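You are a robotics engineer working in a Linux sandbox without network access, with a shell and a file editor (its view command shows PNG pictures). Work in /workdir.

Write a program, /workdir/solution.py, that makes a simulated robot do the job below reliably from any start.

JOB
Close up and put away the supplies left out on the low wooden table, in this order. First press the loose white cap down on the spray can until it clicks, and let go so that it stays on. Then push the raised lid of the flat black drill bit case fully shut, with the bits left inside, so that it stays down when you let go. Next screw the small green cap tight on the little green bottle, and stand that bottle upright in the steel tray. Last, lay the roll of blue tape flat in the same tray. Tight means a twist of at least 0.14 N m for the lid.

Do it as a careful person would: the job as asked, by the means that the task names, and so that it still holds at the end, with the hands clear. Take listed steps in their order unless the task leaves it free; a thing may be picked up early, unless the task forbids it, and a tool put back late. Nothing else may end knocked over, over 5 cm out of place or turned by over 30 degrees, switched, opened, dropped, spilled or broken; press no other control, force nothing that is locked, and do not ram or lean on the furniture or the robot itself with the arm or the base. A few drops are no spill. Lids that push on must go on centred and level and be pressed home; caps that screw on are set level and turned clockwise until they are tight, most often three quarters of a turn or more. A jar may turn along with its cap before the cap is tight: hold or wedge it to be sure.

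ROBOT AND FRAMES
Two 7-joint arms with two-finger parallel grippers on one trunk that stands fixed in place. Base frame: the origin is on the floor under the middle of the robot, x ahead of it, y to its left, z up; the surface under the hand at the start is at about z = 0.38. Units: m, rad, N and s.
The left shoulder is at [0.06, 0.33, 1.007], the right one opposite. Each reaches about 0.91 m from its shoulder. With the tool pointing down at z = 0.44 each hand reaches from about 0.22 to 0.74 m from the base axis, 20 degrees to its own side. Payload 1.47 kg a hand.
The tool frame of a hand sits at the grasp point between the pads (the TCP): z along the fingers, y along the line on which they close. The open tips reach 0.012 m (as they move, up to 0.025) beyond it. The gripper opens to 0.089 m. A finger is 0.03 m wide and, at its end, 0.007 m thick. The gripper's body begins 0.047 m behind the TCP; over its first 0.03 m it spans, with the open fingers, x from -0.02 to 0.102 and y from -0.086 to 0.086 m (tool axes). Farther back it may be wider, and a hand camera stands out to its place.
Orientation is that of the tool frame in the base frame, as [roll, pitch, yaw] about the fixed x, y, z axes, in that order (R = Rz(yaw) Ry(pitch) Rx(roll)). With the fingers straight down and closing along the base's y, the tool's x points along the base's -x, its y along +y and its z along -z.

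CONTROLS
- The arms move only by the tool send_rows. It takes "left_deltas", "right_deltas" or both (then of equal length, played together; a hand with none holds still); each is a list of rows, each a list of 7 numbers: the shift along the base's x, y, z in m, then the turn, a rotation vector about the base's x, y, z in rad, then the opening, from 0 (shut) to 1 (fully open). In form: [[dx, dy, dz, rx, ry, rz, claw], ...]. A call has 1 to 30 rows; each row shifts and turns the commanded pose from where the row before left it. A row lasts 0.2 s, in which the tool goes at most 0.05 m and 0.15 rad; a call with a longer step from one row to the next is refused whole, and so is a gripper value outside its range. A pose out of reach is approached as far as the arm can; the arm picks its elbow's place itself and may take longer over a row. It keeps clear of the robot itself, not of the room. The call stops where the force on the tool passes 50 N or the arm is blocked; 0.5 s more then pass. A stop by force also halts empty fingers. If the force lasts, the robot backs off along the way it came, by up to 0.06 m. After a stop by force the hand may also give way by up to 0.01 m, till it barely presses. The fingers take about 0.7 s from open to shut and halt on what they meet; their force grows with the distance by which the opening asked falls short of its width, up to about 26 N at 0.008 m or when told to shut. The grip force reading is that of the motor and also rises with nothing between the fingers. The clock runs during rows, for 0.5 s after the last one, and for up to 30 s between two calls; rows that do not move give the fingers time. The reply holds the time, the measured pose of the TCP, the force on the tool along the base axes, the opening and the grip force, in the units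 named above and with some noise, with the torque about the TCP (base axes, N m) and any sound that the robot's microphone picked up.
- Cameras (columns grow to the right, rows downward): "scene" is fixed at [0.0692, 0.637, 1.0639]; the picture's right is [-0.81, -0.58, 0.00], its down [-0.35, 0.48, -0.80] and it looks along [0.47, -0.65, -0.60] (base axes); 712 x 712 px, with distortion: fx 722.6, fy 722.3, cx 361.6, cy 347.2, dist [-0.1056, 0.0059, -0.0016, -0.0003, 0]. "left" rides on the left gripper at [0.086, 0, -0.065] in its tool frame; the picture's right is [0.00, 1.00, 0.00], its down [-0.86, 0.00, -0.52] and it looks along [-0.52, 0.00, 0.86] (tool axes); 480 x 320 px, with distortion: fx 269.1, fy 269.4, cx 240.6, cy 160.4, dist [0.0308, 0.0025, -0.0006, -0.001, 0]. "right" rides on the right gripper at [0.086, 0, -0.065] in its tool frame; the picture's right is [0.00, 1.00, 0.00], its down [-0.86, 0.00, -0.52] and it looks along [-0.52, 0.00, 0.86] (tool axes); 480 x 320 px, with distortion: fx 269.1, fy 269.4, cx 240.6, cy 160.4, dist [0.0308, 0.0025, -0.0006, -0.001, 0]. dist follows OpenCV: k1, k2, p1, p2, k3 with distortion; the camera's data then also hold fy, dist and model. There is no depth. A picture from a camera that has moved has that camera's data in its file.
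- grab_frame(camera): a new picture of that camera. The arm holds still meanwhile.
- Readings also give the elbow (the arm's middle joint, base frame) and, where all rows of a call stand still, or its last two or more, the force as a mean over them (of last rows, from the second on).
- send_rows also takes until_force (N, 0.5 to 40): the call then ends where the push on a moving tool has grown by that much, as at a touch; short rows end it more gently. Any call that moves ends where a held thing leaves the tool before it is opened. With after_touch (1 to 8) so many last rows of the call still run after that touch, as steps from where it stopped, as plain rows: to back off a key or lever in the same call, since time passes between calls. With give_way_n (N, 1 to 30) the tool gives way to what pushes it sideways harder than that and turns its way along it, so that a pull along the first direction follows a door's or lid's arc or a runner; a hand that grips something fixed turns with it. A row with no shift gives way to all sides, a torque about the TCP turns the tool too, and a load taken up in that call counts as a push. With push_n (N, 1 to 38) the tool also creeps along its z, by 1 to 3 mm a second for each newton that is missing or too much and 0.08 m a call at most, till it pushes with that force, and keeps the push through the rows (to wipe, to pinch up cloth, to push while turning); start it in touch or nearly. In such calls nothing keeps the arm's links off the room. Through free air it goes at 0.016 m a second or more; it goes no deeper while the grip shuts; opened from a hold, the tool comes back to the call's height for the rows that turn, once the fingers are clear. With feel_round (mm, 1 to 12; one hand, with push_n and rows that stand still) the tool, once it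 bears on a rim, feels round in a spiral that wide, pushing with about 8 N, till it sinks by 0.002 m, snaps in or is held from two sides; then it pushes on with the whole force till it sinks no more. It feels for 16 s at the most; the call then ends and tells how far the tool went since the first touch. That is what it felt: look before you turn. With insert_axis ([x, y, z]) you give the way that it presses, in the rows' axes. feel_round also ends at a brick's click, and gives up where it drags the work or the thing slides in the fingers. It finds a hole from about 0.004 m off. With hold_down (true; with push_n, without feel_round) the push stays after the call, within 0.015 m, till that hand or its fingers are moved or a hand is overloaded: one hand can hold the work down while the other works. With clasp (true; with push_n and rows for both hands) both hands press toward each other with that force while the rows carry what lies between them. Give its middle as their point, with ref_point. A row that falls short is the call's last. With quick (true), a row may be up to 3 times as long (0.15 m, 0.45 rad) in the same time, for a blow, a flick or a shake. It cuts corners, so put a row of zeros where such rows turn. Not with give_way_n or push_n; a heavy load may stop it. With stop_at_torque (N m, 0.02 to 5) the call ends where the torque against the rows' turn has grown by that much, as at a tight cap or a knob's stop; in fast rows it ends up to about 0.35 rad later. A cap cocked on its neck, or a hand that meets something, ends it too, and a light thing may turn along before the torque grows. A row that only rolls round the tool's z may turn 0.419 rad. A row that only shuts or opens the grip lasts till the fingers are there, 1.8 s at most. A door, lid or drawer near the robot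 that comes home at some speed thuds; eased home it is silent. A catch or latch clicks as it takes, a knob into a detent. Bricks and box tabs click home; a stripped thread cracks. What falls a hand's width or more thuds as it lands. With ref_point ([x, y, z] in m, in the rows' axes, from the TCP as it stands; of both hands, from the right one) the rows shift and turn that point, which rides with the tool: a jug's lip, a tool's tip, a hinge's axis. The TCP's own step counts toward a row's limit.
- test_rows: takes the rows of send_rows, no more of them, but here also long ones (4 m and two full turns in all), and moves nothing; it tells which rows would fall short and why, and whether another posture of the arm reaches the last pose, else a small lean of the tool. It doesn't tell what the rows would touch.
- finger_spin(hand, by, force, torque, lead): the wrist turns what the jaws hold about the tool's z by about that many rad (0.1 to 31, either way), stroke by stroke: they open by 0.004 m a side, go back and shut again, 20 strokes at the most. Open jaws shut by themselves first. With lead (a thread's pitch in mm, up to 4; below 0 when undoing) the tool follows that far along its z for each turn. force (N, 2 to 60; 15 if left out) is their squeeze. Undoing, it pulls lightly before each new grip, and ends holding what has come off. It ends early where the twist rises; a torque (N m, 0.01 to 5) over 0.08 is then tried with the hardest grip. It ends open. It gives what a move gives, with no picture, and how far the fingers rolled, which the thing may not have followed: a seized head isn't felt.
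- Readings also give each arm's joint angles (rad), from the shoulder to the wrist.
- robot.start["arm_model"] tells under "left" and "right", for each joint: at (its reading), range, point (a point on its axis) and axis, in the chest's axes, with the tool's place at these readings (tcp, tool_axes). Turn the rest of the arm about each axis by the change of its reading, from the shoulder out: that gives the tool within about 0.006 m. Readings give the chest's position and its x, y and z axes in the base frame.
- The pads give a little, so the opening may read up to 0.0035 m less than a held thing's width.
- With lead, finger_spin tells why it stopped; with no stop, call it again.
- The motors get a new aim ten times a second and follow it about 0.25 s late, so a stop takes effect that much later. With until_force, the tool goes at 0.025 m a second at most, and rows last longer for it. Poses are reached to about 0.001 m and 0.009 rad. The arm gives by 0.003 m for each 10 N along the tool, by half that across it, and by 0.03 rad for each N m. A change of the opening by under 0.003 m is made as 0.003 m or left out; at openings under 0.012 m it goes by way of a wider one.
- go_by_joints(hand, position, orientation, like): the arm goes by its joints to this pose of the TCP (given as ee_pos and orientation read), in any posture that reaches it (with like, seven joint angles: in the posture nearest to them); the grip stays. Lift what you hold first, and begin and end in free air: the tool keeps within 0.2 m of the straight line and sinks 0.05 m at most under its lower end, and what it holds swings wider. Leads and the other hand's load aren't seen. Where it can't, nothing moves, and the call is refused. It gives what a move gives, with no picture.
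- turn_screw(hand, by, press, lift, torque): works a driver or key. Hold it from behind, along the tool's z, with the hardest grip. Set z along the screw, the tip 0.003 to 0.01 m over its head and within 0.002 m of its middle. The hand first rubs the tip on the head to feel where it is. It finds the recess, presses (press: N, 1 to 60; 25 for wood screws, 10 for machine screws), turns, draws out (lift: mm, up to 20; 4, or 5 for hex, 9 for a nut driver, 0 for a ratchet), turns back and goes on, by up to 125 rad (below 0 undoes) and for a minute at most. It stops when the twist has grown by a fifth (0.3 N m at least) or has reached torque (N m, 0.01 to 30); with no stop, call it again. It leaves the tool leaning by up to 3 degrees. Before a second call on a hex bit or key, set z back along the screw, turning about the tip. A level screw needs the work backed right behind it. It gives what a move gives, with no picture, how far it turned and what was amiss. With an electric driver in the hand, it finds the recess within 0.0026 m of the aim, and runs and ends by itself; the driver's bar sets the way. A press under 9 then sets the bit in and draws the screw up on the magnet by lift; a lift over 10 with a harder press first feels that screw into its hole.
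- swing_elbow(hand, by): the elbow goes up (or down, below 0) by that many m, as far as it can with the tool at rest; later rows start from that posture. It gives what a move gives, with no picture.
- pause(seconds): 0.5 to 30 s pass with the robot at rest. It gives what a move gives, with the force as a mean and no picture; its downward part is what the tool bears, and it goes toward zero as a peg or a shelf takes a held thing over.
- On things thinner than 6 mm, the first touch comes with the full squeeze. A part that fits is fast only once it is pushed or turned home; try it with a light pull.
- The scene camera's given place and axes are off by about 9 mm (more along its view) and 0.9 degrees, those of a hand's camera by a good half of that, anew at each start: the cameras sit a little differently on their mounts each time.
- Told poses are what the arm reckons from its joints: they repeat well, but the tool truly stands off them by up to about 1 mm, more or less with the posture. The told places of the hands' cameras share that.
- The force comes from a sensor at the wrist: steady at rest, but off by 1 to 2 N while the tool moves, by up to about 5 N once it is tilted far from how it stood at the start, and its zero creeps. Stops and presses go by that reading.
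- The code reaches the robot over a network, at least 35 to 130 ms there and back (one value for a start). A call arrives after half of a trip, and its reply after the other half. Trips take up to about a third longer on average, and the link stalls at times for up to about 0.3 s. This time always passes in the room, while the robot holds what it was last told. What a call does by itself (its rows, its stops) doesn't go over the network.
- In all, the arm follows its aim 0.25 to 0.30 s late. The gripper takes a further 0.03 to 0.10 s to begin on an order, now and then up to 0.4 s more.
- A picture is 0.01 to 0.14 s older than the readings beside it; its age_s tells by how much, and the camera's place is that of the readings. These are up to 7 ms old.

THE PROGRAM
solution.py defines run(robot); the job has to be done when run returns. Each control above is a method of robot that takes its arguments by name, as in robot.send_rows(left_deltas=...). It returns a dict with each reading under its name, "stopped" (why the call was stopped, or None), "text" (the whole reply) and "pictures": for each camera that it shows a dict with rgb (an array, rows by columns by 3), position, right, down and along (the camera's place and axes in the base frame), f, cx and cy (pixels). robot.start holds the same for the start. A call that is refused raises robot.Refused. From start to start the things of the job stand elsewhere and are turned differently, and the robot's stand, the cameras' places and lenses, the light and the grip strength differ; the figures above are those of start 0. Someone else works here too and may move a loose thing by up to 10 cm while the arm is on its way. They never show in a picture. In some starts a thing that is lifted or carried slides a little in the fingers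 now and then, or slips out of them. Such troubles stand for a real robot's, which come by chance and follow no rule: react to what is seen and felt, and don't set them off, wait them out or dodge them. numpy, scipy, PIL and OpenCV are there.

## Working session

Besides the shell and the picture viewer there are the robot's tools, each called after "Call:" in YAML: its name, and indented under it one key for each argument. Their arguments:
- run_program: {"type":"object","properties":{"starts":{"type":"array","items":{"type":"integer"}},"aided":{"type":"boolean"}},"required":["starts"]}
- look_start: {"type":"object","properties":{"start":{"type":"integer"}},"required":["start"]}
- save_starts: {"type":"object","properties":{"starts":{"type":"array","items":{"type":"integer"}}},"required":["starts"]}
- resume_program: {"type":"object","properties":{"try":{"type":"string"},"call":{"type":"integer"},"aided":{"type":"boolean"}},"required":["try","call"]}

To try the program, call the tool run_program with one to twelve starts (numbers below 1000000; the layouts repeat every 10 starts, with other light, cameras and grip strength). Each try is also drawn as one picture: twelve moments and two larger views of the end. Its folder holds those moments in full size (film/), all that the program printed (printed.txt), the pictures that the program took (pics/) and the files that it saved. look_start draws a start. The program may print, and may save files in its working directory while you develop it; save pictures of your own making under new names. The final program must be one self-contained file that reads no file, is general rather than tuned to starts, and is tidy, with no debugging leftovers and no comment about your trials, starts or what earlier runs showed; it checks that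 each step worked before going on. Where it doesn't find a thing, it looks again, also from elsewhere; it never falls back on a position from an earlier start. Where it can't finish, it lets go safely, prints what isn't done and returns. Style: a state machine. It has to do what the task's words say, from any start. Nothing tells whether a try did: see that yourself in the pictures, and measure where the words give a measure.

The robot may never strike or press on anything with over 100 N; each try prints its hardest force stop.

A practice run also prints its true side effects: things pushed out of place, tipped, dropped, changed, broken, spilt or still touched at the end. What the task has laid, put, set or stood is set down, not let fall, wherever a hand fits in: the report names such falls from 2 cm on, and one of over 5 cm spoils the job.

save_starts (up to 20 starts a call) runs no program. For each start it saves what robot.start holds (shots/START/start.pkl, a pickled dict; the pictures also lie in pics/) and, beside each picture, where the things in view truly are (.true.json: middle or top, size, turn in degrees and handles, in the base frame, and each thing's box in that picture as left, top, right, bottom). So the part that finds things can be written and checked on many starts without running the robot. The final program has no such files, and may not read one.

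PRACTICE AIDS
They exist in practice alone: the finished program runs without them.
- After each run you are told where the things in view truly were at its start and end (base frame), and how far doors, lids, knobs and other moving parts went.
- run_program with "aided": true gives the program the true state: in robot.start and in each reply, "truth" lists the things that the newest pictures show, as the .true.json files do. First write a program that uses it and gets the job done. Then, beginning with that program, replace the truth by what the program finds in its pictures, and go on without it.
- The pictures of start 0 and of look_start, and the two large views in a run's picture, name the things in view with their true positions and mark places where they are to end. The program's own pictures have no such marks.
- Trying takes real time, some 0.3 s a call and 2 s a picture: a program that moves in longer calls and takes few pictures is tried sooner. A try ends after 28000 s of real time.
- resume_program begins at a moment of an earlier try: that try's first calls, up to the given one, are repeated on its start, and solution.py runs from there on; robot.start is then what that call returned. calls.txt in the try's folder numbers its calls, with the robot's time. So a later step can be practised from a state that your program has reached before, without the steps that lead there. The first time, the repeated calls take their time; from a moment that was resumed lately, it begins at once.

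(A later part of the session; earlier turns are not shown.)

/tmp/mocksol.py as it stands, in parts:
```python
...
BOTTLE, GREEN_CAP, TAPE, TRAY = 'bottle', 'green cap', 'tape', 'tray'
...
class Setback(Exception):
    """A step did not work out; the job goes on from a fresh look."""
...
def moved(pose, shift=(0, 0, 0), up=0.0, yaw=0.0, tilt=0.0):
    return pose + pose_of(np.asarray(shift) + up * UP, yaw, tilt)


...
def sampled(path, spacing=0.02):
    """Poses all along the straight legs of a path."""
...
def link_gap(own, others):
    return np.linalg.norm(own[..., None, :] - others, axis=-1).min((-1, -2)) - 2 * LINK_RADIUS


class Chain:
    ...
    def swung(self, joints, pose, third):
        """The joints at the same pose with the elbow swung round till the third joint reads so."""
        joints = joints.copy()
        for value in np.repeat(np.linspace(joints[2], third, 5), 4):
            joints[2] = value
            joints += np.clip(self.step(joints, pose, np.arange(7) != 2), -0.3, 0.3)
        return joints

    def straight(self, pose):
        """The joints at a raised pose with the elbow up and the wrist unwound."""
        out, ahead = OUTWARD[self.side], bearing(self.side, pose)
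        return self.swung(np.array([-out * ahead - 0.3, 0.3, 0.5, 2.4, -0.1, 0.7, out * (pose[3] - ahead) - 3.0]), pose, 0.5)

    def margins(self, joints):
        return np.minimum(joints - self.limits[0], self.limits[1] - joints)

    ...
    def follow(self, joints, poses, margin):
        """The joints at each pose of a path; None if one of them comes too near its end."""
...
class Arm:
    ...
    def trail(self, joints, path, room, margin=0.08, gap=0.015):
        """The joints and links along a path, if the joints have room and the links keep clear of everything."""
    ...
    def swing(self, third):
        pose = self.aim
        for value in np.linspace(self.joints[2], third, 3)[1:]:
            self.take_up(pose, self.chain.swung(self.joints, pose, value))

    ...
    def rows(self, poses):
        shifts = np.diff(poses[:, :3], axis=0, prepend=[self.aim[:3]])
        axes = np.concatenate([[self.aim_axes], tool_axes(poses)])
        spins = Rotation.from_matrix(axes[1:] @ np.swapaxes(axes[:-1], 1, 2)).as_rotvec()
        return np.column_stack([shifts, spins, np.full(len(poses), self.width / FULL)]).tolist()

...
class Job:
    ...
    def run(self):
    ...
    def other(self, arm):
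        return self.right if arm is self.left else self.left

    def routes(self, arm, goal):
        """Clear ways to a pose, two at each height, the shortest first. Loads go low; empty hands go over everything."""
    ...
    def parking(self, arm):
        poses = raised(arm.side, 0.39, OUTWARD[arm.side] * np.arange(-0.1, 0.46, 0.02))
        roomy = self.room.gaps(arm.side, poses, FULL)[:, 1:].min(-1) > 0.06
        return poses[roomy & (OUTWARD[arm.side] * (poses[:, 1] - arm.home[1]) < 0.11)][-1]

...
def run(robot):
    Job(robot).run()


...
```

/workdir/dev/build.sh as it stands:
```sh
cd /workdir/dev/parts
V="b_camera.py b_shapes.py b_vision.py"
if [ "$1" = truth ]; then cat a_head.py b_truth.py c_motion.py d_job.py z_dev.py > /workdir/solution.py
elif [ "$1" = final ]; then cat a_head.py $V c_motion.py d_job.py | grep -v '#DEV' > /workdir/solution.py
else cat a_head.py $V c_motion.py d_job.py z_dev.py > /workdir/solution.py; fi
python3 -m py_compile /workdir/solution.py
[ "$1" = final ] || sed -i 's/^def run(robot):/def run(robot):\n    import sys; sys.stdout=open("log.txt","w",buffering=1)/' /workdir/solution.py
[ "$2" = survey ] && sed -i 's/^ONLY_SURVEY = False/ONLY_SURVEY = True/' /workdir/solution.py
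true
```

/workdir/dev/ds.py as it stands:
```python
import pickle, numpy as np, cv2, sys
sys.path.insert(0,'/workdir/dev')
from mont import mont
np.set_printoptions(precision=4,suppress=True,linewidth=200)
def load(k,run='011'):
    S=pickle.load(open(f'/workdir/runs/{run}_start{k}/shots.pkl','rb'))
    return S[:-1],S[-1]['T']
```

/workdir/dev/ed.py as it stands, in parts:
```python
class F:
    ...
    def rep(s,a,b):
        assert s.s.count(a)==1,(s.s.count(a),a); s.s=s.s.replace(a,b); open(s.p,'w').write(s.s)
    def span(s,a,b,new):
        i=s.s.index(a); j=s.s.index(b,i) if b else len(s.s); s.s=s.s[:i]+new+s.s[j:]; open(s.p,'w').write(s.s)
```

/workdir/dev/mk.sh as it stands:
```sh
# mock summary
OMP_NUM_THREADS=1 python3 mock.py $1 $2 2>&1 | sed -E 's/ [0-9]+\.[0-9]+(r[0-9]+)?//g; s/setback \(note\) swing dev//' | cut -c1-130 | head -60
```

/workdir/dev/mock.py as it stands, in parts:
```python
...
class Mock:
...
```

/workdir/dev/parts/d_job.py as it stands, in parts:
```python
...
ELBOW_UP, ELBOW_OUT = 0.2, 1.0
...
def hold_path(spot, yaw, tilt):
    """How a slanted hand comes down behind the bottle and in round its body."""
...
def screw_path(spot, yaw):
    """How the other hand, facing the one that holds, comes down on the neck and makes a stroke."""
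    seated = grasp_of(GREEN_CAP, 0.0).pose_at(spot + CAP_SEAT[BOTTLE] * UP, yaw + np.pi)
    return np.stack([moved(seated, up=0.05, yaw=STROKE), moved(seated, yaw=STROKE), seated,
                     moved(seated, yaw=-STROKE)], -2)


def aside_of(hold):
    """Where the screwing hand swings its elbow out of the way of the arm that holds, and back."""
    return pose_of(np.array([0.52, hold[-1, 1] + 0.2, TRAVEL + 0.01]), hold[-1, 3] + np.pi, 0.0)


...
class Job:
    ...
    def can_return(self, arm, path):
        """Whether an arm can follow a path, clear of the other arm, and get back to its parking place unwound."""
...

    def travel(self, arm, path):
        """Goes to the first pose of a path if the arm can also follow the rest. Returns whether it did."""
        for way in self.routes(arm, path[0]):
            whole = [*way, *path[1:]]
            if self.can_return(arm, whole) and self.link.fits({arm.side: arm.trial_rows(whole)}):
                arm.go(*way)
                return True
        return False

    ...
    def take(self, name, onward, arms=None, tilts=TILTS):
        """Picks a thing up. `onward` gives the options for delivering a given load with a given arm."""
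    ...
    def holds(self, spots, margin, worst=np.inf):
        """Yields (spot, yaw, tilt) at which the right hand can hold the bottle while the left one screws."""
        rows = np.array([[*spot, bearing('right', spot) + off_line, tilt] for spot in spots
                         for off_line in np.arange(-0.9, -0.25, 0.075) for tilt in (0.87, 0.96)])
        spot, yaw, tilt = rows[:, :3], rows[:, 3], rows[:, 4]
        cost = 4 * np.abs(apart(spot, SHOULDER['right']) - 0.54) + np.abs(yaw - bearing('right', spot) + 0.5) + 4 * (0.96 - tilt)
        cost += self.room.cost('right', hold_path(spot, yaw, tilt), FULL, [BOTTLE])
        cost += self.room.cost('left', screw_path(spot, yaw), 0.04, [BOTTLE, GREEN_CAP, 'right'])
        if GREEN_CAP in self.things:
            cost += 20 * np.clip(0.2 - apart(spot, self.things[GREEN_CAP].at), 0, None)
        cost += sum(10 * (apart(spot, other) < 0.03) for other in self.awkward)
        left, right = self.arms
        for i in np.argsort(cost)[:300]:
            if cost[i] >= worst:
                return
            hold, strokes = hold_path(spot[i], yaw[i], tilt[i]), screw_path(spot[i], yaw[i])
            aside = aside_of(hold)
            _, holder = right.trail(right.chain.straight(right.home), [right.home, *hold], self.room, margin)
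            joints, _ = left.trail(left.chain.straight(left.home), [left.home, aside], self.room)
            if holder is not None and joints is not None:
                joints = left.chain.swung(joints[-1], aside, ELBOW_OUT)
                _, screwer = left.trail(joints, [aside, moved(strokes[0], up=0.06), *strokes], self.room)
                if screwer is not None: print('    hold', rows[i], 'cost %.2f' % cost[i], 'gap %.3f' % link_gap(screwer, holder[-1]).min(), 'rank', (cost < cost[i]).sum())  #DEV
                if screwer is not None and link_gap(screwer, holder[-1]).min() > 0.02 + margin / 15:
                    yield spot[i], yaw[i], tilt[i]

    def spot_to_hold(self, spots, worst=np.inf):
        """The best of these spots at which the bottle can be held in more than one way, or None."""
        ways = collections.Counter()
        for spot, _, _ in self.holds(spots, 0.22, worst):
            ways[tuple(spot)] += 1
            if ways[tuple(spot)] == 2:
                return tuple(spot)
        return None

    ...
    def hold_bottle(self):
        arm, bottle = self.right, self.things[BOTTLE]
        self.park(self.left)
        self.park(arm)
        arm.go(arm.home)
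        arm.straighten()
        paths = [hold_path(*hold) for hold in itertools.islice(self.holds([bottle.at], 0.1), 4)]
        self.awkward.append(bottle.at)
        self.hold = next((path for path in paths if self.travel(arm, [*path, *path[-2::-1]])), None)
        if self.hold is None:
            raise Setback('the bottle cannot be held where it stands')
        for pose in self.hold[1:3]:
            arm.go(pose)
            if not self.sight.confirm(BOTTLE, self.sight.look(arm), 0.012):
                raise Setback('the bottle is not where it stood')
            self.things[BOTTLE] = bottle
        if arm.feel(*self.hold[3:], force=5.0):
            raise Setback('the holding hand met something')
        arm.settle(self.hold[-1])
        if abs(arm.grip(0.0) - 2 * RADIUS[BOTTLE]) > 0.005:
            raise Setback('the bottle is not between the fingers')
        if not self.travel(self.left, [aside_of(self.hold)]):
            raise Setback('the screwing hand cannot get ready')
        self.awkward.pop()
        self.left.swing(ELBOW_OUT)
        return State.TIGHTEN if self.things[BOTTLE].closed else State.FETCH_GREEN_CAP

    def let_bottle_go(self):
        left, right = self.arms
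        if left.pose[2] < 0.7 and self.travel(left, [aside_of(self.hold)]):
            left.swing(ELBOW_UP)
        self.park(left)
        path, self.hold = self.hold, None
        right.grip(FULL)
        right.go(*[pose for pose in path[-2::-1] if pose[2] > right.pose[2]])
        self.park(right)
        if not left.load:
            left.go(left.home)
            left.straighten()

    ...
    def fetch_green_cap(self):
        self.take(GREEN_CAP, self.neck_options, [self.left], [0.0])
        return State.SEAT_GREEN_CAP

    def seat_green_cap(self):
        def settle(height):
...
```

```bash
cd /workdir/dev && cat > t14.py <<'E'
import sys,io,contextlib,numpy as np
import mock; S=mock.S
seed=int(sys.argv[1]); what=sys.argv[2]
orig=S.Job.travel_to_best
def ttb(self,options,w):
    try: return orig(self,options,w)
    except S.Setback:
        sys.stdout=sys.__stdout__
        print('FAILED',w)
        for cost,arm,path in sorted((o for o in options if np.isfinite(o[0])),key=lambda o:o[0])[:2]:
            print('cost',cost,arm.side,arm.aim,path[0],arm.joints)
            for k,way in enumerate(self.routes(arm,path[0])):
                whole=[*way,*path[1:]]
                tr=arm.chain.follow(arm.joints,S.sampled([arm.aim,*whole],0.01),0.08)
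                tr2=arm.chain.follow(arm.joints,S.sampled([arm.aim,*whole],0.01),-9)
                t,links=arm.trail(arm.joints,[arm.aim,*whole],self.room)
                o=self.other(arm)
                print(' way',np.round(way,2).tolist(),'follow',tr is not None,'trail',t is not None, None if t is None else S.link_gap(links,o.chain.links(o.joints)).min().round(3), None if tr2 is None else np.array([arm.chain.margins(q) for q in tr2]).min(0).round(2))
        print({n:t.at for n,t in self.things.items()})
        raise SystemExit
S.Job.travel_to_best=ttb
sys.stdout=io.StringIO()
S.run(mock.Mock(seed))
E
python3 t14.py 9 x 2>&1 | cut -c1-330 | head -40; python3 t14.py 10 x 2>&1 | cut -c1-330 | head -30
```

```text
FAILED bottle
cost 0.0 left [0.57   0.25   0.4335 3.45   0.    ] [ 0.44   -0.101   0.5765  3.784   0.    ] [-0.516  1.665  0.706  1.414 -1.531  0.702  1.231]
 way [[0.57, 0.25, 0.43, 3.45, 0.0], [0.44, -0.1, 0.58, 3.78, 0.0], [0.44, -0.1, 0.58, 3.78, 0.0]] follow True trail True 0.019 [2.54 0.39 2.06 1.47 1.48 2.1  0.87]
 way [[0.57, 0.25, 0.43, 3.45, 0.0], [0.46, 0.0, 0.54, 3.69, 0.0], [0.44, -0.1, 0.58, 3.78, 0.0], [0.44, -0.1, 0.58, 3.78, 0.0]] follow True trail True 0.019 [2.54 0.39 2.05 1.46 1.46 2.1  0.87]
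 way [[0.57, 0.25, 0.46, 3.45, 0.0], [0.44, -0.1, 0.58, 3.78, 0.0], [0.44, -0.1, 0.58, 3.78, 0.0]] follow True trail True 0.019 [2.51 0.39 2.06 1.47 1.49 2.11 0.88]
 way [[0.57, 0.25, 0.46, 3.45, 0.0], [0.46, 0.0, 0.55, 3.69, 0.0], [0.44, -0.1, 0.58, 3.78, 0.0], [0.44, -0.1, 0.58, 3.78, 0.0]] follow True trail True 0.019 [2.51 0.39 2.06 1.44 1.48 2.1  0.87]
 way [[0.57, 0.25, 0.49, 3.45, 0.0], [0.44, -0.1, 0.58, 3.78, 0.0], [0.44, -0.1, 0.58, 3.78, 0.0]] follow True trail True 0.019 [2.47 0.39 2.07 1.45 1.52 2.11 0.88]
 way [[0.57, 0.25, 0.49, 3.45, 0.0], [0.46, 0.0, 0.55, 3.69, 0.0], [0.44, -0.1, 0.58, 3.78, 0.0], [0.44, -0.1, 0.58, 3.78, 0.0]] follow True trail True 0.019 [2.47 0.39 2.06 1.41 1.5  2.11 0.88]
 way [[0.57, 0.25, 0.52, 3.45, 0.0], [0.44, -0.1, 0.58, 3.78, 0.0], [0.44, -0.1, 0.58, 3.78, 0.0]] follow True trail True 0.019 [2.44 0.39 2.08 1.41 1.52 2.12 0.88]
 way [[0.57, 0.25, 0.52, 3.45, 0.0], [0.46, 0.0, 0.56, 3.69, 0.0], [0.44, -0.1, 0.58, 3.78, 0.0], [0.44, -0.1, 0.58, 3.78, 0.0]] follow True trail True 0.019 [2.44 0.39 2.07 1.38 1.52 2.12 0.88]
 way [[0.57, 0.25, 0.55, 3.45, 0.0], [0.44, -0.1, 0.58, 3.78, 0.0], [0.44, -0.1, 0.58, 3.78, 0.0]] follow True trail True 0.019 [2.41 0.39 2.08 1.37 1.52 2.13 0.88]
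 way [[0.57, 0.25, 0.55, 3.45, 0.0], [0.46, 0.0, 0.57, 3.69, 0.0], [0.44, -0.1, 0.58, 3.78, 0.0], [0.44, -0.1, 0.58, 3.78, 0.0]] follow True trail True 0.019 [2.41 0.39 2.08 1.34 1.52 2.12 0.88]
 way [[0.57, 0.25, 0.58, 3.45, 0.0], [0.44, -0.1, 0.58, 3.78, 0.0], [0.44, -0.1, 0.58, 3.78, 0.0]] follow True trail True 0.019 [2.38 0.39 2.09 1.33 1.52 2.13 0.88]
 way [[0.57, 0.25, 0.58, 3.45, 0.0], [0.46, 0.0, 0.58, 3.69, 0.0], [0.44, -0.1, 0.58, 3.78, 0.0], [0.44, -0.1, 0.58, 3.78, 0.0]] follow True trail True 0.019 [2.38 0.39 2.08 1.3  1.52 2.12 0.88]
 way [[0.57, 0.25, 0.61, 3.45, 0.0], [0.44, -0.1, 0.61, 3.78, 0.0], [0.44, -0.1, 0.58, 3.78, 0.0]] follow True trail True 0.011 [2.35 0.39 2.07 1.28 1.52 2.11 0.88]
 way [[0.57, 0.25, 0.61, 3.45, 0.0], [0.46, 0.0, 0.61, 3.69, 0.0], [0.44, -0.1, 0.61, 3.78, 0.0], [0.44, -0.1, 0.58, 3.78, 0.0]] follow True trail True 0.012 [2.35 0.39 2.06 1.25 1.52 2.11 0.88]
 way [[0.57, 0.25, 0.64, 3.45, 0.0], [0.44, -0.1, 0.64, 3.78, 0.0], [0.44, -0.1, 0.58, 3.78, 0.0]] follow True trail True 0.002 [2.31 0.39 2.05 1.23 1.52 2.09 0.88]
 way [[0.57, 0.25, 0.64, 3.45, 0.0], [0.46, 0.0, 0.64, 3.69, 0.0], [0.44, -0.1, 0.64, 3.78, 0.0], [0.44, -0.1, 0.58, 3.78, 0.0]] follow True trail True -0.0 [2.31 0.39 2.04 1.21 1.52 2.09 0.88]
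 way [[0.57, 0.25, 0.67, 3.45, 0.0], [0.44, -0.1, 0.67, 3.78, 0.0], [0.44, -0.1, 0.58, 3.78, 0.0]] follow True trail True -0.004 [2.28 0.39 2.02 1.2  1.52 2.08 0.89]
 way [[0.57, 0.25, 0.67, 3.45, 0.0], [0.46, 0.0, 0.67, 3.69, 0.0], [0.44, -0.1, 0.67, 3.78, 0.0], [0.44, -0.1, 0.58, 3.78, 0.0]] follow True trail True -0.005 [2.28 0.39 2.02 1.17 1.52 2.08 0.89]
 way [[0.57, 0.25, 0.7, 3.45, 0.0], [0.44, -0.1, 0.7, 3.78, 0.0], [0.44, -0.1, 0.58, 3.78, 0.0]] follow True trail True -0.004 [2.24 0.39 1.98 1.17 1.52 2.06 0.89]
 way [[0.57, 0.25, 0.7, 3.45, 0.0], [0.46, 0.0, 0.7, 3.69, 0.0], [0.44, -0.1, 0.7, 3.78, 0.0], [0.44, -0.1, 0.58, 3.78, 0.0]] follow True trail True -0.005 [2.24 0.39 1.98 1.15 1.52 2.06 0.89]
{'spray can': array([ 0.502, -0.241,  0.38 ]), 'drill bit case': array([0.51, 0.01, 0.38]), 'tape': array([0.43, 0.12, 0.38]), 'tray': array([ 0.299, -0.017,  0.38 ]), 'bottle': array([ 0.44 , -0.101,  0.38 ])}
FAILED spray can
cost 0.7447374345123345 right [ 0.28  -0.17   0.443 -2.55   0.15 ] [ 0.349  -0.4799  0.625  -1.05    0.15  ] [ 0.663  1.277 -0.112  2.247 -0.458 -0.254  0.468]
 way [[0.28, -0.17, 0.62, -2.55, 0.15], [0.35, -0.48, 0.62, -1.05, 0.15], [0.35, -0.48, 0.62, -1.05, 0.15]] follow True trail False None [2.39 0.76 2.08 0.43 1.86 0.84 1.9 ]
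 way [[0.28, -0.17, 0.62, -2.55, 0.15], [0.34, -0.24, 0.62, -2.13, 0.15], [0.35, -0.48, 0.62, -1.05, 0.15], [0.35, -0.48, 0.62, -1.05, 0.15]] follow True trail False None [2.39 0.78 2.09 0.47 1.8  0.85 1.88]
 way [[0.28, -0.17, 0.65, -2.55, 0.15], [0.35, -0.48, 0.65, -1.05, 0.15], [0.35, -0.48, 0.62, -1.05, 0.15]] follow True trail False None [2.39 0.78 2.06 0.38 1.6  0.89 1.83]
 way [[0.28, -0.17, 0.65, -2.55, 0.15], [0.34, -0.24, 0.65, -2.13, 0.15], [0.35, -0.48, 0.65, -1.05, 0.15], [0.35, -0.48, 0.62, -1.05, 0.15]] follow True trail False None [2.39 0.78 2.53 0.43 0.67 1.4  2.59]
 way [[0.28, -0.17, 0.68, -2.55, 0.15], [0.35, -0.48, 0.68, -1.05, 0.15], [0.35, -0.48, 0.62, -1.05, 0.15]] follow True trail False None [2.29 0.78 2.66 0.32 0.77 1.4  1.82]
 way [[0.28, -0.17, 0.68, -2.55, 0.15], [0.34, -0.24, 0.68, -2.13, 0.15], [0.35, -0.48, 0.68, -1.05, 0.15], [0.35, -0.48, 0.62, -1.05, 0.15]] follow True trail False None [2.3  0.78 2.72 0.38 0.76 1.4  1.81]
 way [[0.28, -0.17, 0.59, -2.55, 0.15], [0.52, -0.12, 0.61, -1.98, 0.15], [0.35, -0.48, 0.62, -1.05, 0.15], [0.35, -0.48, 0.62, -1.05, 0.15]] follow True trail False None [2.39 0.78 2.62 0.53 0.64 1.4  2.44]
 way [[0.28, -0.17, 0.71, -2.55, 0.15], [0.35, -0.48, 0.71, -1.05, 0.15], [0.35, -0.48, 0.62, -1.05, 0.15]] follow True trail False None [2.29 0.78 2.61 0.25 0.77 1.4  1.39]
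 way [[0.28, -0.17, 0.59, -2.55, 0.15], [0.4, 0.0, 0.6, -2.1, 0.15], [0.35, -0.48, 0.62, -1.05, 0.15], [0.35, -0.48, 0.62, -1.05, 0.15]] follow True trail False None [2.39 0.75 2.07 0.53 1.58 0.83 1.91]
 way [[0.28, -0.17, 0.71, -2.55, 0.15], [0.34, -0.24, 0.71, -2.13, 0.15], [0.35, -0.48, 0.71, -1.05, 0.15], [0.35, -0.48, 0.62, -1.05, 0.15]] follow True trail False None [2.29 0.78 2.61 0.33 0.76 1.4  1.39]
cost 0.7989977378499886 right [ 0.28  -0.17   0.443 -2.55   0.15 ] [ 0.349  -0.4799  0.625  -0.9     0.15  ] [ 0.663  1.277 -0.112  2.247 -0.458 -0.254  0.468]
 way [[0.28, -0.17, 0.62, -2.55, 0.15], [0.35, -0.48, 0.62, -0.9, 0.15], [0.35, -0.48, 0.62, -0.9, 0.15]] follow True trail False None [2.38 0.71 2.04 0.43 1.89 0.76 1.78]
 way [[0.28, -0.17, 0.62, -2.55, 0.15], [0.34, -0.24, 0.62, -2.09, 0.15], [0.35, -0.48, 0.62, -0.9, 0.15], [0.35, -0.48, 0.62, -0.9, 0.15]] follow True trail False None [2.39 0.73 2.06 0.47 1.79 0.78 1.76]
 way [[0.28, -0.17, 0.65, -2.55, 0.15], [0.35, -0.48, 0.65, -0.9, 0.15], [0.35, -0.48, 0.62, -0.9, 0.15]] follow True trail False None [2.39 0.78 2.02 0.38 1.59 0.82 1.7 ]
 way [[0.28, -0.17, 0.65, -2.55, 0.15], [0.34, -0.24, 0.65, -2.09, 0.15], [0.35, -0.48, 0.65, -0.9, 0.15], [0.35, -0.48, 0.62, -0.9, 0.15]] follow True trail False None [2.39 0.78 2.55 0.43 0.56 1.4  2.59]
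 way [[0.28, -0.17, 0.68, -2.55, 0.15], [0.35, -0.48, 0.68, -0.9, 0.15], [0.35, -0.48, 0.62, -0.9, 0.15]] follow True trail False None [2.23 0.78 2.61 0.32 0.73 1.4  1.95]
 way [[0.28, -0.17, 0.68, -2.55, 0.15], [0.34, -0.24, 0.68, -2.09, 0.15], [0.35, -0.48, 0.68, -0.9, 0.15], [0.35, -0.48, 0.62, -0.9, 0.15]] follow True trail False None [2.23 0.78 2.69 0.38 0.73 1.4  1.84]
 way [[0.28, -0.17, 0.59, -2.55, 0.15], [0.52, -0.12, 0.61, -1.92, 0.15], [0.35, -0.48, 0.62, -0.9, 0.15], [0.35, -0.48, 0.62, -0.9, 0.15]] follow True trail False None [2.39 0.78 2.69 0.53 0.55 1.4  2.4 ]
 way [[0.28, -0.17, 0.71, -2.55, 0.15], [0.35, -0.48, 0.71, -0.9, 0.15], [0.35, -0.48, 0.62, -0.9, 0.15]] follow True trail False None [2.23 0.78 2.61 0.25 0.73 1.4  1.26]
 way [[0.28, -0.17, 0.59, -2.55, 0.15], [0.4, 0.0, 0.6, -2.05, 0.15], [0.35, -0.48, 0.62, -0.9, 0.15], [0.35, -0.48, 0.62, -0.9, 0.15]] follow True trail False None [2.39 0.78 2.51 0.53 0.44 1.4  2.59]
 way [[0.28, -0.17, 0.71, -2.55, 0.15], [0.34, -0.24, 0.71, -2.09, 0.15], [0.35, -0.48, 0.71, -0.9, 0.15], [0.35, -0.48, 0.62, -0.9, 0.15]] follow True trail False None [2.23 0.78 2.61 0.33 0.73 1.4  1.26]
{'spray can': array([ 0.349 , -0.4799,  0.38  ]), 'drill bit case': array([0.51, 0.01, 0.38]), 'bottle': array([0.7  , 0.169, 0.38 ]), 'green cap': array([0.57, 0.25, 0.38]), 'tape': array([0.409, 0.137, 0.38 ]), 'tray': array([0.311, 0.009, 0.38 ])}
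```

```bash
cd /workdir/dev && python3 - <<'E'
from ed import F
f=F('d_job.py')
f.rep("""        if not self.travel(self.left, [aside_of(self.hold)]):
            raise Setback('the screwing hand cannot get ready')
        self.awkward.pop()
        self.left.swing(ELBOW_OUT)
        return""","""        self.elbow_out()
        self.awkward.pop()
        return""")
f.rep("""    def let_bottle_go(self):""","""    def elbow_out(self):
        if not self.travel(self.left, [aside_of(self.hold)]):
            raise Setback('the screwing hand cannot get ready')
        self.left.swing(ELBOW_OUT)

    def let_bottle_go(self):""")
f.rep("""        self.take(GREEN_CAP, self.neck_options, [self.left], [0.0])
""","""        self.take(GREEN_CAP, self.neck_options, [self.left], [0.0])
        if not self.can_return(self.left, screw_path(self.things[BOTTLE].at, self.hold[-1, 3])):
            self.elbow_out()
""")
E
cat ed.py; sh mk.sh 9 10; sh mk.sh 19 20; sh build.sh vision; cat see.sh sum.sh log.sh
```

```text
class F:
    def __init__(s,n): s.p='/workdir/dev/parts/'+n; s.s=open(s.p).read()
    def rep(s,a,b):
        assert s.s.count(a)==1,(s.s.count(a),a); s.s=s.s.replace(a,b); open(s.p,'w').write(s.s)
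    def span(s,a,b,new):
        i=s.s.index(a); j=s.s.index(b,i) if b else len(s.s); s.s=s.s[:i]+new+s.s[j:]; open(s.p,'w').write(s.s)
9 DONE t=383 calls=215 cpu=9 setback: no clear way to the bottle
19 DONE t=383 calls=215 cpu=9 setback: no clear way to the bottle
# outliers in what was seen
cd /workdir/runs; for d in $1_start*; do echo "== $d"; python3 - $d/log.txt <<'P'
import sys,re,numpy as np
st='';mins={}
for i,l in enumerate(open(sys.argv[1]),1):
    if l[0]!=' ': st=l.strip()
    m=re.search(r'SEE (.*) reach (\S+) .*?\[(0\.\d*|-0\.\d*).*?\] err \[(.*)\]',re.sub(r'(reach \S+) \[.*?\]',r'\1',l))
    if m:
        e=np.array(m[4].split(),float)
        if np.hypot(*e)>(3.5 if m[2]=='0.65' else 2.5) and not(st=='check' and 'cap' in m[1]) or m[2]=='0.15': print(i,st,l.strip()[:150])
    m=re.search(r'HELD .*\[(.*)\] lean (.*) true \[(.*)\]',l)
    if m:
        a,b=np.array(m[1].split(),float),np.array(m[3].split(),float)
        if np.abs(a-b).max()>2.2 or np.abs(b).max()>3 and not('bottle' in l and st=='stage bottle' and -7<b[2]<-3 and abs(b[0])<3): print(i,st,l.strip())
    if re.search('setback|unseen|MOVED|leant|not done|is done|lowered False',l) or 'lowered' in l and abs(float(l.split()[-1]))>2.5: print(i,st,l.strip()[:200])
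P
done
for d in /workdir/runs/$1_start*; do echo "== $(basename $d)"; grep -n "setback\|not done\|MOVED\|is done\|unseen\|leant\|FALLEN\|height off" $d/log.txt | cut -c1-220; done
# usage: log.sh run [from] [to]
sed -e 's/stops so far: [^N]*N//' -e 's/left_mean force: \[[^]]*\] right_mean force: \[[^]]*\]//' -e 's/the force on the tool changed by as much as was asked.*/TOUCH/' -e 's/stopped in row [0-9]* ([a-z]* hand): //' -e 's/, /,/g' -e 's/^ *//' /workdir/runs/$1/log.txt | cut -c1-210 | nl -w1 -s' ' | sed -n "${2:-1},${3:-9999}p"
```

```bash
cd /workdir/dev && sed -n 135,165p /tmp/mock9.txt | cut -c1-170; python3 t14.py 9 x 2>&1 | cut -c1-330 | head -5
```

```text
fetch green cap
      grasp left 0.0 cost 0.26 yaws 3.45 3.78 (np.float64(0.68), array([ 0.1,  1.6,  0.9,  1.4, -1.5,  0.9,  1.4]))
    try green cap left cost 0.73 [0.57   0.25   0.4085 3.45   0.    ]
    l 133.6 [0.57, 0.25, 0.64] yaw -2.83 tilt 0.00 F [0, 0, 0] Tz 0 o 0.0888 q [-0.7, 1.2, 0.9, 1.9, -1.3, 0.9, 1.2] 
    l 135.1 [0.57, 0.25, 0.4785] yaw -2.83 tilt 0.00 F [0, 0, 0] Tz 0 o 0.0888 q [-0.6, 1.5, 0.7, 1.6, -1.5, 0.7, 1.3] 
    l 137.0 [0.57, 0.25, 0.4435] yaw -2.83 tilt 0.00 F [0, 0, 0] Tz 0 o 0.052000000000000005 q [-0.5, 1.6, 0.7, 1.4, -1.5, 0.7, 1.2] 
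    l 139.1 [0.57, 0.25, 0.4085] yaw -2.83 tilt 0.00 F [0, 0, 0] Tz 0 o 0.052000000000000005 q [-0.5, 1.7, 0.7, 1.3, -1.5, 0.7, 1.2] 
    l 139.8 [0.57, 0.25, 0.4085] yaw -2.83 tilt 0.00 F [0, 0, 0] Tz 0 o 0.028 q [-0.5, 1.7, 0.7, 1.3, -1.5, 0.7, 1.2] 
    in hand green cap change [ 0. -0. -0.] tilt 0
    l 140.7 [0.57, 0.25, 0.4335] yaw -2.83 tilt 0.00 F [0, 0, 0] Tz 0 o 0.028 q [-0.5, 1.7, 0.7, 1.4, -1.5, 0.7, 1.2] 
    in hand green cap change [ 0. -0. -0.] tilt 0
    l 143.4 [0.52, 0.0967, 0.65] yaw -2.90 tilt 0.00 F [0, 0, 0] Tz 0 o 0.028 q [-0.5, 1.2, 1.0, 1.9, -1.4, 1.0, 1.5] 
seat green cap
    try bottle left cost 0.00 [ 0.44   -0.101   0.5265  2.984   0.    ]
  setback: no clear way to the bottle
recover
    take up [-0.469  1.216  1.012  1.892 -1.357  0.95   1.494] [-0.1502  0.9101  0.606   1.9343 -0.9195  0.6012  1.319 ]
    l 145.4 [0.52, 0.0966, 0.65] yaw -2.90 tilt 0.00 F [0, 0, 0] Tz 0 o 0.028 q [-0.2, 0.9, 0.6, 1.9, -0.9, 0.6, 1.3] 
    l 146.1 [0.52, 0.0967, 0.65] yaw -2.90 tilt 0.00 F [0, 0, 0] Tz 0 o 0.028 q [-0.2, 0.9, 0.6, 1.9, -0.9, 0.6, 1.3] 
    take up [-0.151  0.91   0.606  1.935 -0.92   0.601  1.319] [ 0.2481  0.7711  0.2     1.9899 -0.3519  0.4135  0.9593]
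    l 148.1 [0.52, 0.0966, 0.65] yaw -2.90 tilt 0.00 F [0, 0, 0] Tz 0 o 0.028 q [0.2, 0.8, 0.2, 2.0, -0.4, 0.4, 1.0] 
    l 148.8 [0.52, 0.0967, 0.65] yaw -2.90 tilt 0.00 F [0, 0, 0] Tz 0 o 0.028 q [0.2, 0.8, 0.2, 2.0, -0.4, 0.4, 1.0] 
    l 154.1 [0.4, 0.2844, 0.77] yaw 0.68 tilt 0.00 F [0, 0, 0] Tz 0 o 0.028 q [-1.3, 0.2, 1.4, 2.7, -0.4, 0.4, -2.0] 
    l 155.0 [0.39, 0.3, 0.78] yaw 0.46 tilt 0.00 F [0, 0, 0] Tz 0 o 0.028 q [-1.7, 0.2, 1.7, 2.7, -0.5, 0.5, -2.2] 
    r 155.7 [0.4304, -0.1034, 0.4549] yaw 0.24 tilt 0.96 F [0, 0, 0] Tz 0 o 0.0888 q [0.9, 1.4, -0.1, 2.0, -2.6, 1.1, 0.2] 
    r 156.4 [0.4062, -0.1094, 0.4649] yaw 0.24 tilt 0.96 F [0, 0, 0] Tz 0 o 0.0888 q [0.9, 1.4, -0.1, 2.1, -2.6, 1.2, 0.2] 
    r 157.3 [0.4013, -0.1106, 0.5349] yaw 0.24 tilt 0.81 F [0, 0, 0] Tz 0 o 0.0888 q [0.9, 1.0, -0.1, 2.3, -2.7, 0.9, 0.2] 
    r 158.2 [0.4013, -0.1106, 0.5949] yaw 0.24 tilt 0.71 F [0, 0, 0] Tz 0 o 0.0888 q [0.9, 0.8, -0.1, 2.4, -2.7, 0.7, 0.1] 
    r 159.9 [0.4013, -0.1106, 0.6449] yaw -0.36 tilt 0.61 F [0, 0, 0] Tz 0 o 0.0888 q [1.0, 0.6, -0.2, 2.3, -1.8, 0.4, -0.2] 
    r 161.8 [0.39, -0.32, 0.78] yaw -0.52 tilt 0.00 F [0, 0, 0] Tz 0 o 0.0888 q [0.2, -0.1, -0.1, 2.8, -0.0, 0.4, -2.6] 
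    try place for the green cap left cost 0.16 [0.54   0.219  0.4085 0.45   0.    ]
FAILED bottle
cost 0.0 left [0.52   0.0966 0.65   3.384  0.    ] [ 0.44   -0.101   0.5765  3.784   0.    ] [-0.469  1.216  1.012  1.892 -1.357  0.95   1.494]
 way [[0.52, 0.1, 0.65, 3.38, 0.0], [0.44, -0.1, 0.58, 3.78, 0.0], [0.44, -0.1, 0.58, 3.78, 0.0]] follow True trail True 0.019 [2.59 0.48 2.04 1.27 1.59 2.15 0.88]
 way [[0.52, 0.1, 0.65, 3.38, 0.0], [0.46, 0.0, 0.61, 3.59, 0.0], [0.44, -0.1, 0.58, 3.78, 0.0], [0.44, -0.1, 0.58, 3.78, 0.0]] follow True trail True 0.019 [2.59 0.48 2.04 1.27 1.59 2.14 0.88]
 way [[0.52, 0.1, 0.65, 3.38, 0.0], [0.44, -0.1, 0.61, 3.78, 0.0], [0.44, -0.1, 0.58, 3.78, 0.0]] follow True trail True 0.011 [2.59 0.48 2.04 1.27 1.59 2.12 0.88]
```

```bash
cd /workdir/dev && cat > t15.py <<'E'
import sys,io,contextlib,numpy as np
import mock; S=mock.S
seed=int(sys.argv[1])
orig=S.Job.travel
def tr(self,arm,path):
    if len(path)==9:
        sys.stdout=sys.__stdout__
        t,l=arm.trail(arm.chain.straight(arm.home),[arm.home,*path[:5]],self.room)
        print('planned',t[-1], 'elbow',l[-1][1])
        for k,way in enumerate(self.routes(arm,path[0])):
            whole=[*way,*path[1:]]
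            t,l=arm.trail(arm.joints,[arm.aim,*whole[:-4]],self.room)
            back = [S.moved(path[-1], up=max(0.0, S.TRAVEL - path[-1][2])), self.room.parking[arm.side]]
            t2,_=arm.trail(arm.joints,[arm.aim,*whole,*back],self.room)
            print(np.round(way,2).tolist(),self.can_return(arm,whole),None if t is None else (t[-1].round(2),l[-1][1]), None if t2 is None else t2[-1].round(1))
            if k>5: break
        raise SystemExit
    return orig(self,arm,path)
S.Job.travel=tr
sys.stdout=io.StringIO()
S.run(mock.Mock(seed))
E
python3 t15.py 9 2>&1 | cut -c1-330 | head;python3 t15.py 3 2>&1 | cut -c1-330 | head
```

```text
planned [ 1.0683  1.4238 -0.1982  1.9657 -2.5704  1.027   0.3649] elbow [ 0.2058 -0.0705  1.0059]
[[0.42, -0.23, 0.76, -0.27, -0.2], [0.4, -0.11, 0.64, -0.36, 0.61], [0.4, -0.11, 0.64, -0.36, 0.61]] False (array([ 1.07,  1.42, -0.2 ,  1.97, -2.57,  1.03,  0.37]), array([ 0.2089, -0.0723,  1.0025])) None
[[0.42, -0.23, 0.76, -0.27, -0.2], [0.46, -0.18, 0.71, -0.3, 0.12], [0.4, -0.11, 0.64, -0.36, 0.61], [0.4, -0.11, 0.64, -0.36, 0.61]] False None None
[[0.42, -0.23, 0.76, -0.27, -0.2], [0.4, -0.11, 0.67, -0.36, 0.61], [0.4, -0.11, 0.64, -0.36, 0.61]] True (array([ 0.92,  1.4 , -0.11,  1.98, -2.63,  1.1 ,  0.25]), array([ 0.2425, -0.0948,  1.0093])) [ 0.2 -0.1 -0.2  2.8 -0.   0.4 -2.6]
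[[0.42, -0.23, 0.76, -0.27, -0.2], [0.46, -0.18, 0.72, -0.3, 0.12], [0.4, -0.11, 0.67, -0.36, 0.61], [0.4, -0.11, 0.64, -0.36, 0.61]] True (array([ 1.02,  1.41, -0.17,  1.97, -2.59,  1.05,  0.33]), array([ 0.2164, -0.0767,  1.0083])) [ 0.3 -0.1 -0.2  2.8 -0.   0.4 -2.6]
[[0.42, -0.23, 0.76, -0.27, -0.2], [0.4, -0.11, 0.7, -0.36, 0.61], [0.4, -0.11, 0.64, -0.36, 0.61]] True (array([ 0.78,  1.39, -0.02,  1.99, -2.68,  1.16,  0.15]), array([ 0.2717, -0.1208,  1.0091])) [ 0.1 -0.1 -0.   2.8 -0.   0.4 -2.6]
[[0.42, -0.23, 0.76, -0.27, -0.2], [0.46, -0.18, 0.74, -0.3, 0.12], [0.4, -0.11, 0.7, -0.36, 0.61], [0.4, -0.11, 0.64, -0.36, 0.61]] True (array([ 0.87,  1.39, -0.07,  1.99, -2.65,  1.12,  0.22]), array([ 0.2554, -0.1055,  1.0075])) [ 0.2 -0.1 -0.1  2.8 -0.   0.4 -2.6]
planned [ 1.2609  1.4537 -0.2935  1.5909 -2.2696  0.5763  0.1444] elbow [ 0.165  -0.0519  0.9913]
[[0.42, -0.16, 0.76, -0.11, -0.2], [0.4, 0.04, 0.65, -0.34, 0.52], [0.4, 0.04, 0.65, -0.34, 0.52]] True (array([ 1.12,  1.42, -0.15,  1.62, -2.32,  0.68,  0.03]), array([ 0.1901, -0.0623,  1.0116])) [ 0.1 -0.   0.2  2.7  0.   0.5 -2.6]
[[0.42, -0.16, 0.76, -0.11, -0.2], [0.4, -0.12, 0.73, -0.16, -0.04], [0.4, 0.04, 0.65, -0.34, 0.52], [0.4, 0.04, 0.65, -0.34, 0.52]] True (array([ 1.11,  1.41, -0.15,  1.62, -2.32,  0.69,  0.02]), array([ 0.1999, -0.0673,  1.0014])) [ 0.1 -0.   0.2  2.7  0.   0.5 -2.6]
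[[0.42, -0.16, 0.76, -0.11, -0.2], [0.4, 0.04, 0.67, -0.34, 0.52], [0.4, 0.04, 0.65, -0.34, 0.52]] True (array([ 1.06,  1.41, -0.1 ,  1.63, -2.34,  0.72, -0.01]), array([ 0.2107, -0.0733,  1.0034])) [ 0.  -0.   0.2  2.7  0.   0.5 -2.6]
[[0.42, -0.16, 0.76, -0.11, -0.2], [0.4, -0.12, 0.74, -0.16, -0.04], [0.4, 0.04, 0.67, -0.34, 0.52], [0.4, 0.04, 0.65, -0.34, 0.52]] True (array([ 1.05,  1.41, -0.09,  1.63, -2.35,  0.73, -0.02]), array([ 0.2097, -0.0727,  1.0091])) [ 0.  -0.   0.2  2.7  0.   0.5 -2.6]
[[0.42, -0.16, 0.76, -0.11, -0.2], [0.4, 0.04, 0.7, -0.34, 0.52], [0.4, 0.04, 0.65, -0.34, 0.52]] True (array([ 0.99,  1.4 , -0.04,  1.63, -2.37,  0.77, -0.06]), array([ 0.2186, -0.0782,  1.0156])) [-0.  -0.   0.3  2.7  0.   0.5 -2.6]
[[0.42, -0.16, 0.76, -0.11, -0.2], [0.4, -0.12, 0.75, -0.16, -0.04], [0.4, 0.04, 0.7, -0.34, 0.52], [0.4, 0.04, 0.65, -0.34, 0.52]] True (array([ 0.98,  1.4 , -0.03,  1.64, -2.37,  0.77, -0.07]), array([ 0.2211, -0.0798,  1.0158])) [-0.1 -0.   0.3  2.7  0.   0.5 -2.6]
```

```bash
cd /workdir/dev && python3 - <<'E'
from ed import F
f=F('d_job.py')
f.rep("""        self.elbow_out()
        self.awkward.pop()
        return""","""        if not self.travel(self.left, [aside_of(self.hold)]):
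            raise Setback('the screwing hand cannot get ready')
        self.awkward.pop()
        self.left.swing(ELBOW_OUT)
        return""")
f.span("    def elbow_out(self):","    def let_bottle_go(self):","")
f.rep("""        if not self.can_return(self.left, screw_path(self.things[BOTTLE].at, self.hold[-1, 3])):
            self.elbow_out()
""","")
f.rep('''    def travel(self, arm, path):
        """Goes to the first pose of a path if the arm can also follow the rest. Returns whether it did."""
        for way in self.routes(arm, path[0]):''','''    def travel(self, arm, path, suits=None):
        """Goes to the first pose of a path if the arm can also follow the rest. Returns whether it did."""
        for way in filter(suits, self.routes(arm, path[0])):''')
f.span("        left, right = self.arms\n        for i in np.argsort(cost)[:300]:","    def spot_to_hold(",'''        for i in np.argsort(cost)[:300]:
            if cost[i] >= worst:
                return
            hold = hold_path(spot[i], yaw[i], tilt[i])
            if self.room_to_screw(spot[i], hold, margin):
                print('    hold', rows[i], 'cost %.2f' % cost[i], 'rank', (cost < cost[i]).sum())  #DEV
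                yield spot[i], hold

    def room_to_screw(self, spot, hold, margin, way=()):
        """Whether the right arm, having come by this way to hold the bottle, leaves the left one room to screw."""
        left, right = self.arms
        aside, strokes = aside_of(hold), screw_path(spot, hold[-1, 3])
        _, holder = right.trail(right.chain.straight(right.home), [right.home, *way, *hold], self.room, margin)
        joints, _ = left.trail(left.chain.straight(left.home), [left.home, aside], self.room)
        if holder is None or joints is None:
            return False
        joints = left.chain.swung(joints[-1], aside, ELBOW_OUT)
        _, screwer = left.trail(joints, [aside, moved(strokes[0], up=0.06), *strokes], self.room)
        return screwer is not None and link_gap(screwer, holder[-1]).min() > 0.02 + margin / 15

''')
f.rep("""Yields (spot, yaw, tilt) at which the right hand can hold the bottle while the left one screws.""","""Yields spots, and paths to them, at which the right hand can hold the bottle while the left one screws.""")
f.rep("for spot, _, _ in self.holds(spots, 0.22, worst):","for spot, _ in self.holds(spots, 0.22, worst):")
f.rep("""        paths = [hold_path(*hold) for hold in itertools.islice(self.holds([bottle.at], 0.1), 4)]
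        self.awkward.append(bottle.at)
        self.hold = next((path for path in paths if self.travel(arm, [*path, *path[-2::-1]])), None)
        if self.hold is None:
            raise""","""        holds = list(itertools.islice(self.holds([bottle.at], 0.1), 5))
        self.awkward.append(bottle.at)
        for spot, path in holds:
            if self.travel(arm, [*path, *path[-2::-1]], lambda way: self.room_to_screw(spot, path, 0.08, way)):
                self.hold = path
                break
        else:
            raise""")
E
time sh mk.sh 0 30
```

```text
0 DONE t=288 calls=171 cpu=9 
1 DONE t=289 calls=169 cpu=9 
2 DONE t=285 calls=171 cpu=7 
3 DONE t=301 calls=171 cpu=10 
4 DONE t=300 calls=179 cpu=8 
5 DONE t=281 calls=159 cpu=8 
6 DONE t=282 calls=171 cpu=8 
7 DONE t=284 calls=170 cpu=10 
8 DONE t=276 calls=162 cpu=8 
9 DONE t=295 calls=170 cpu=8 
10 DONE t=340 calls=195 cpu=18 setback: no clear way to the spray can
11 DONE t=292 calls=173 cpu=8 
12 DONE t=284 calls=171 cpu=7 
13 DONE t=294 calls=170 cpu=8 
14 DONE t=277 calls=171 cpu=6 
15 DONE t=283 calls=163 cpu=7 
16 DONE t=282 calls=171 cpu=8 
17 DONE t=285 calls=171 cpu=10 
18 DONE t=274 calls=162 cpu=12 
19 DONE t=294 calls=170 cpu=8 
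20 DONE t=280 calls=165 cpu=7 
21 DONE t=294 calls=172 cpu=8 
22 DONE t=276 calls=170 cpu=7 
23 DONE t=286 calls=170 cpu=9 
24 DONE t=276 calls=172 cpu=8 
25 DONE t=323 calls=187 cpu=20 setback: no clear way to the spray can
26 DONE t=274 calls=168 cpu=7 
27 DONE t=280 calls=169 cpu=7 
28 DONE t=278 calls=163 cpu=9 
29 DONE t=292 calls=168 cpu=7 
real	2m15.041s
user	4m24.677s
sys	0m1.754s
```

```bash
cd /workdir/dev && sh build.sh vision && wc -l ../solution.py
```

```text
1765 ../solution.py
```

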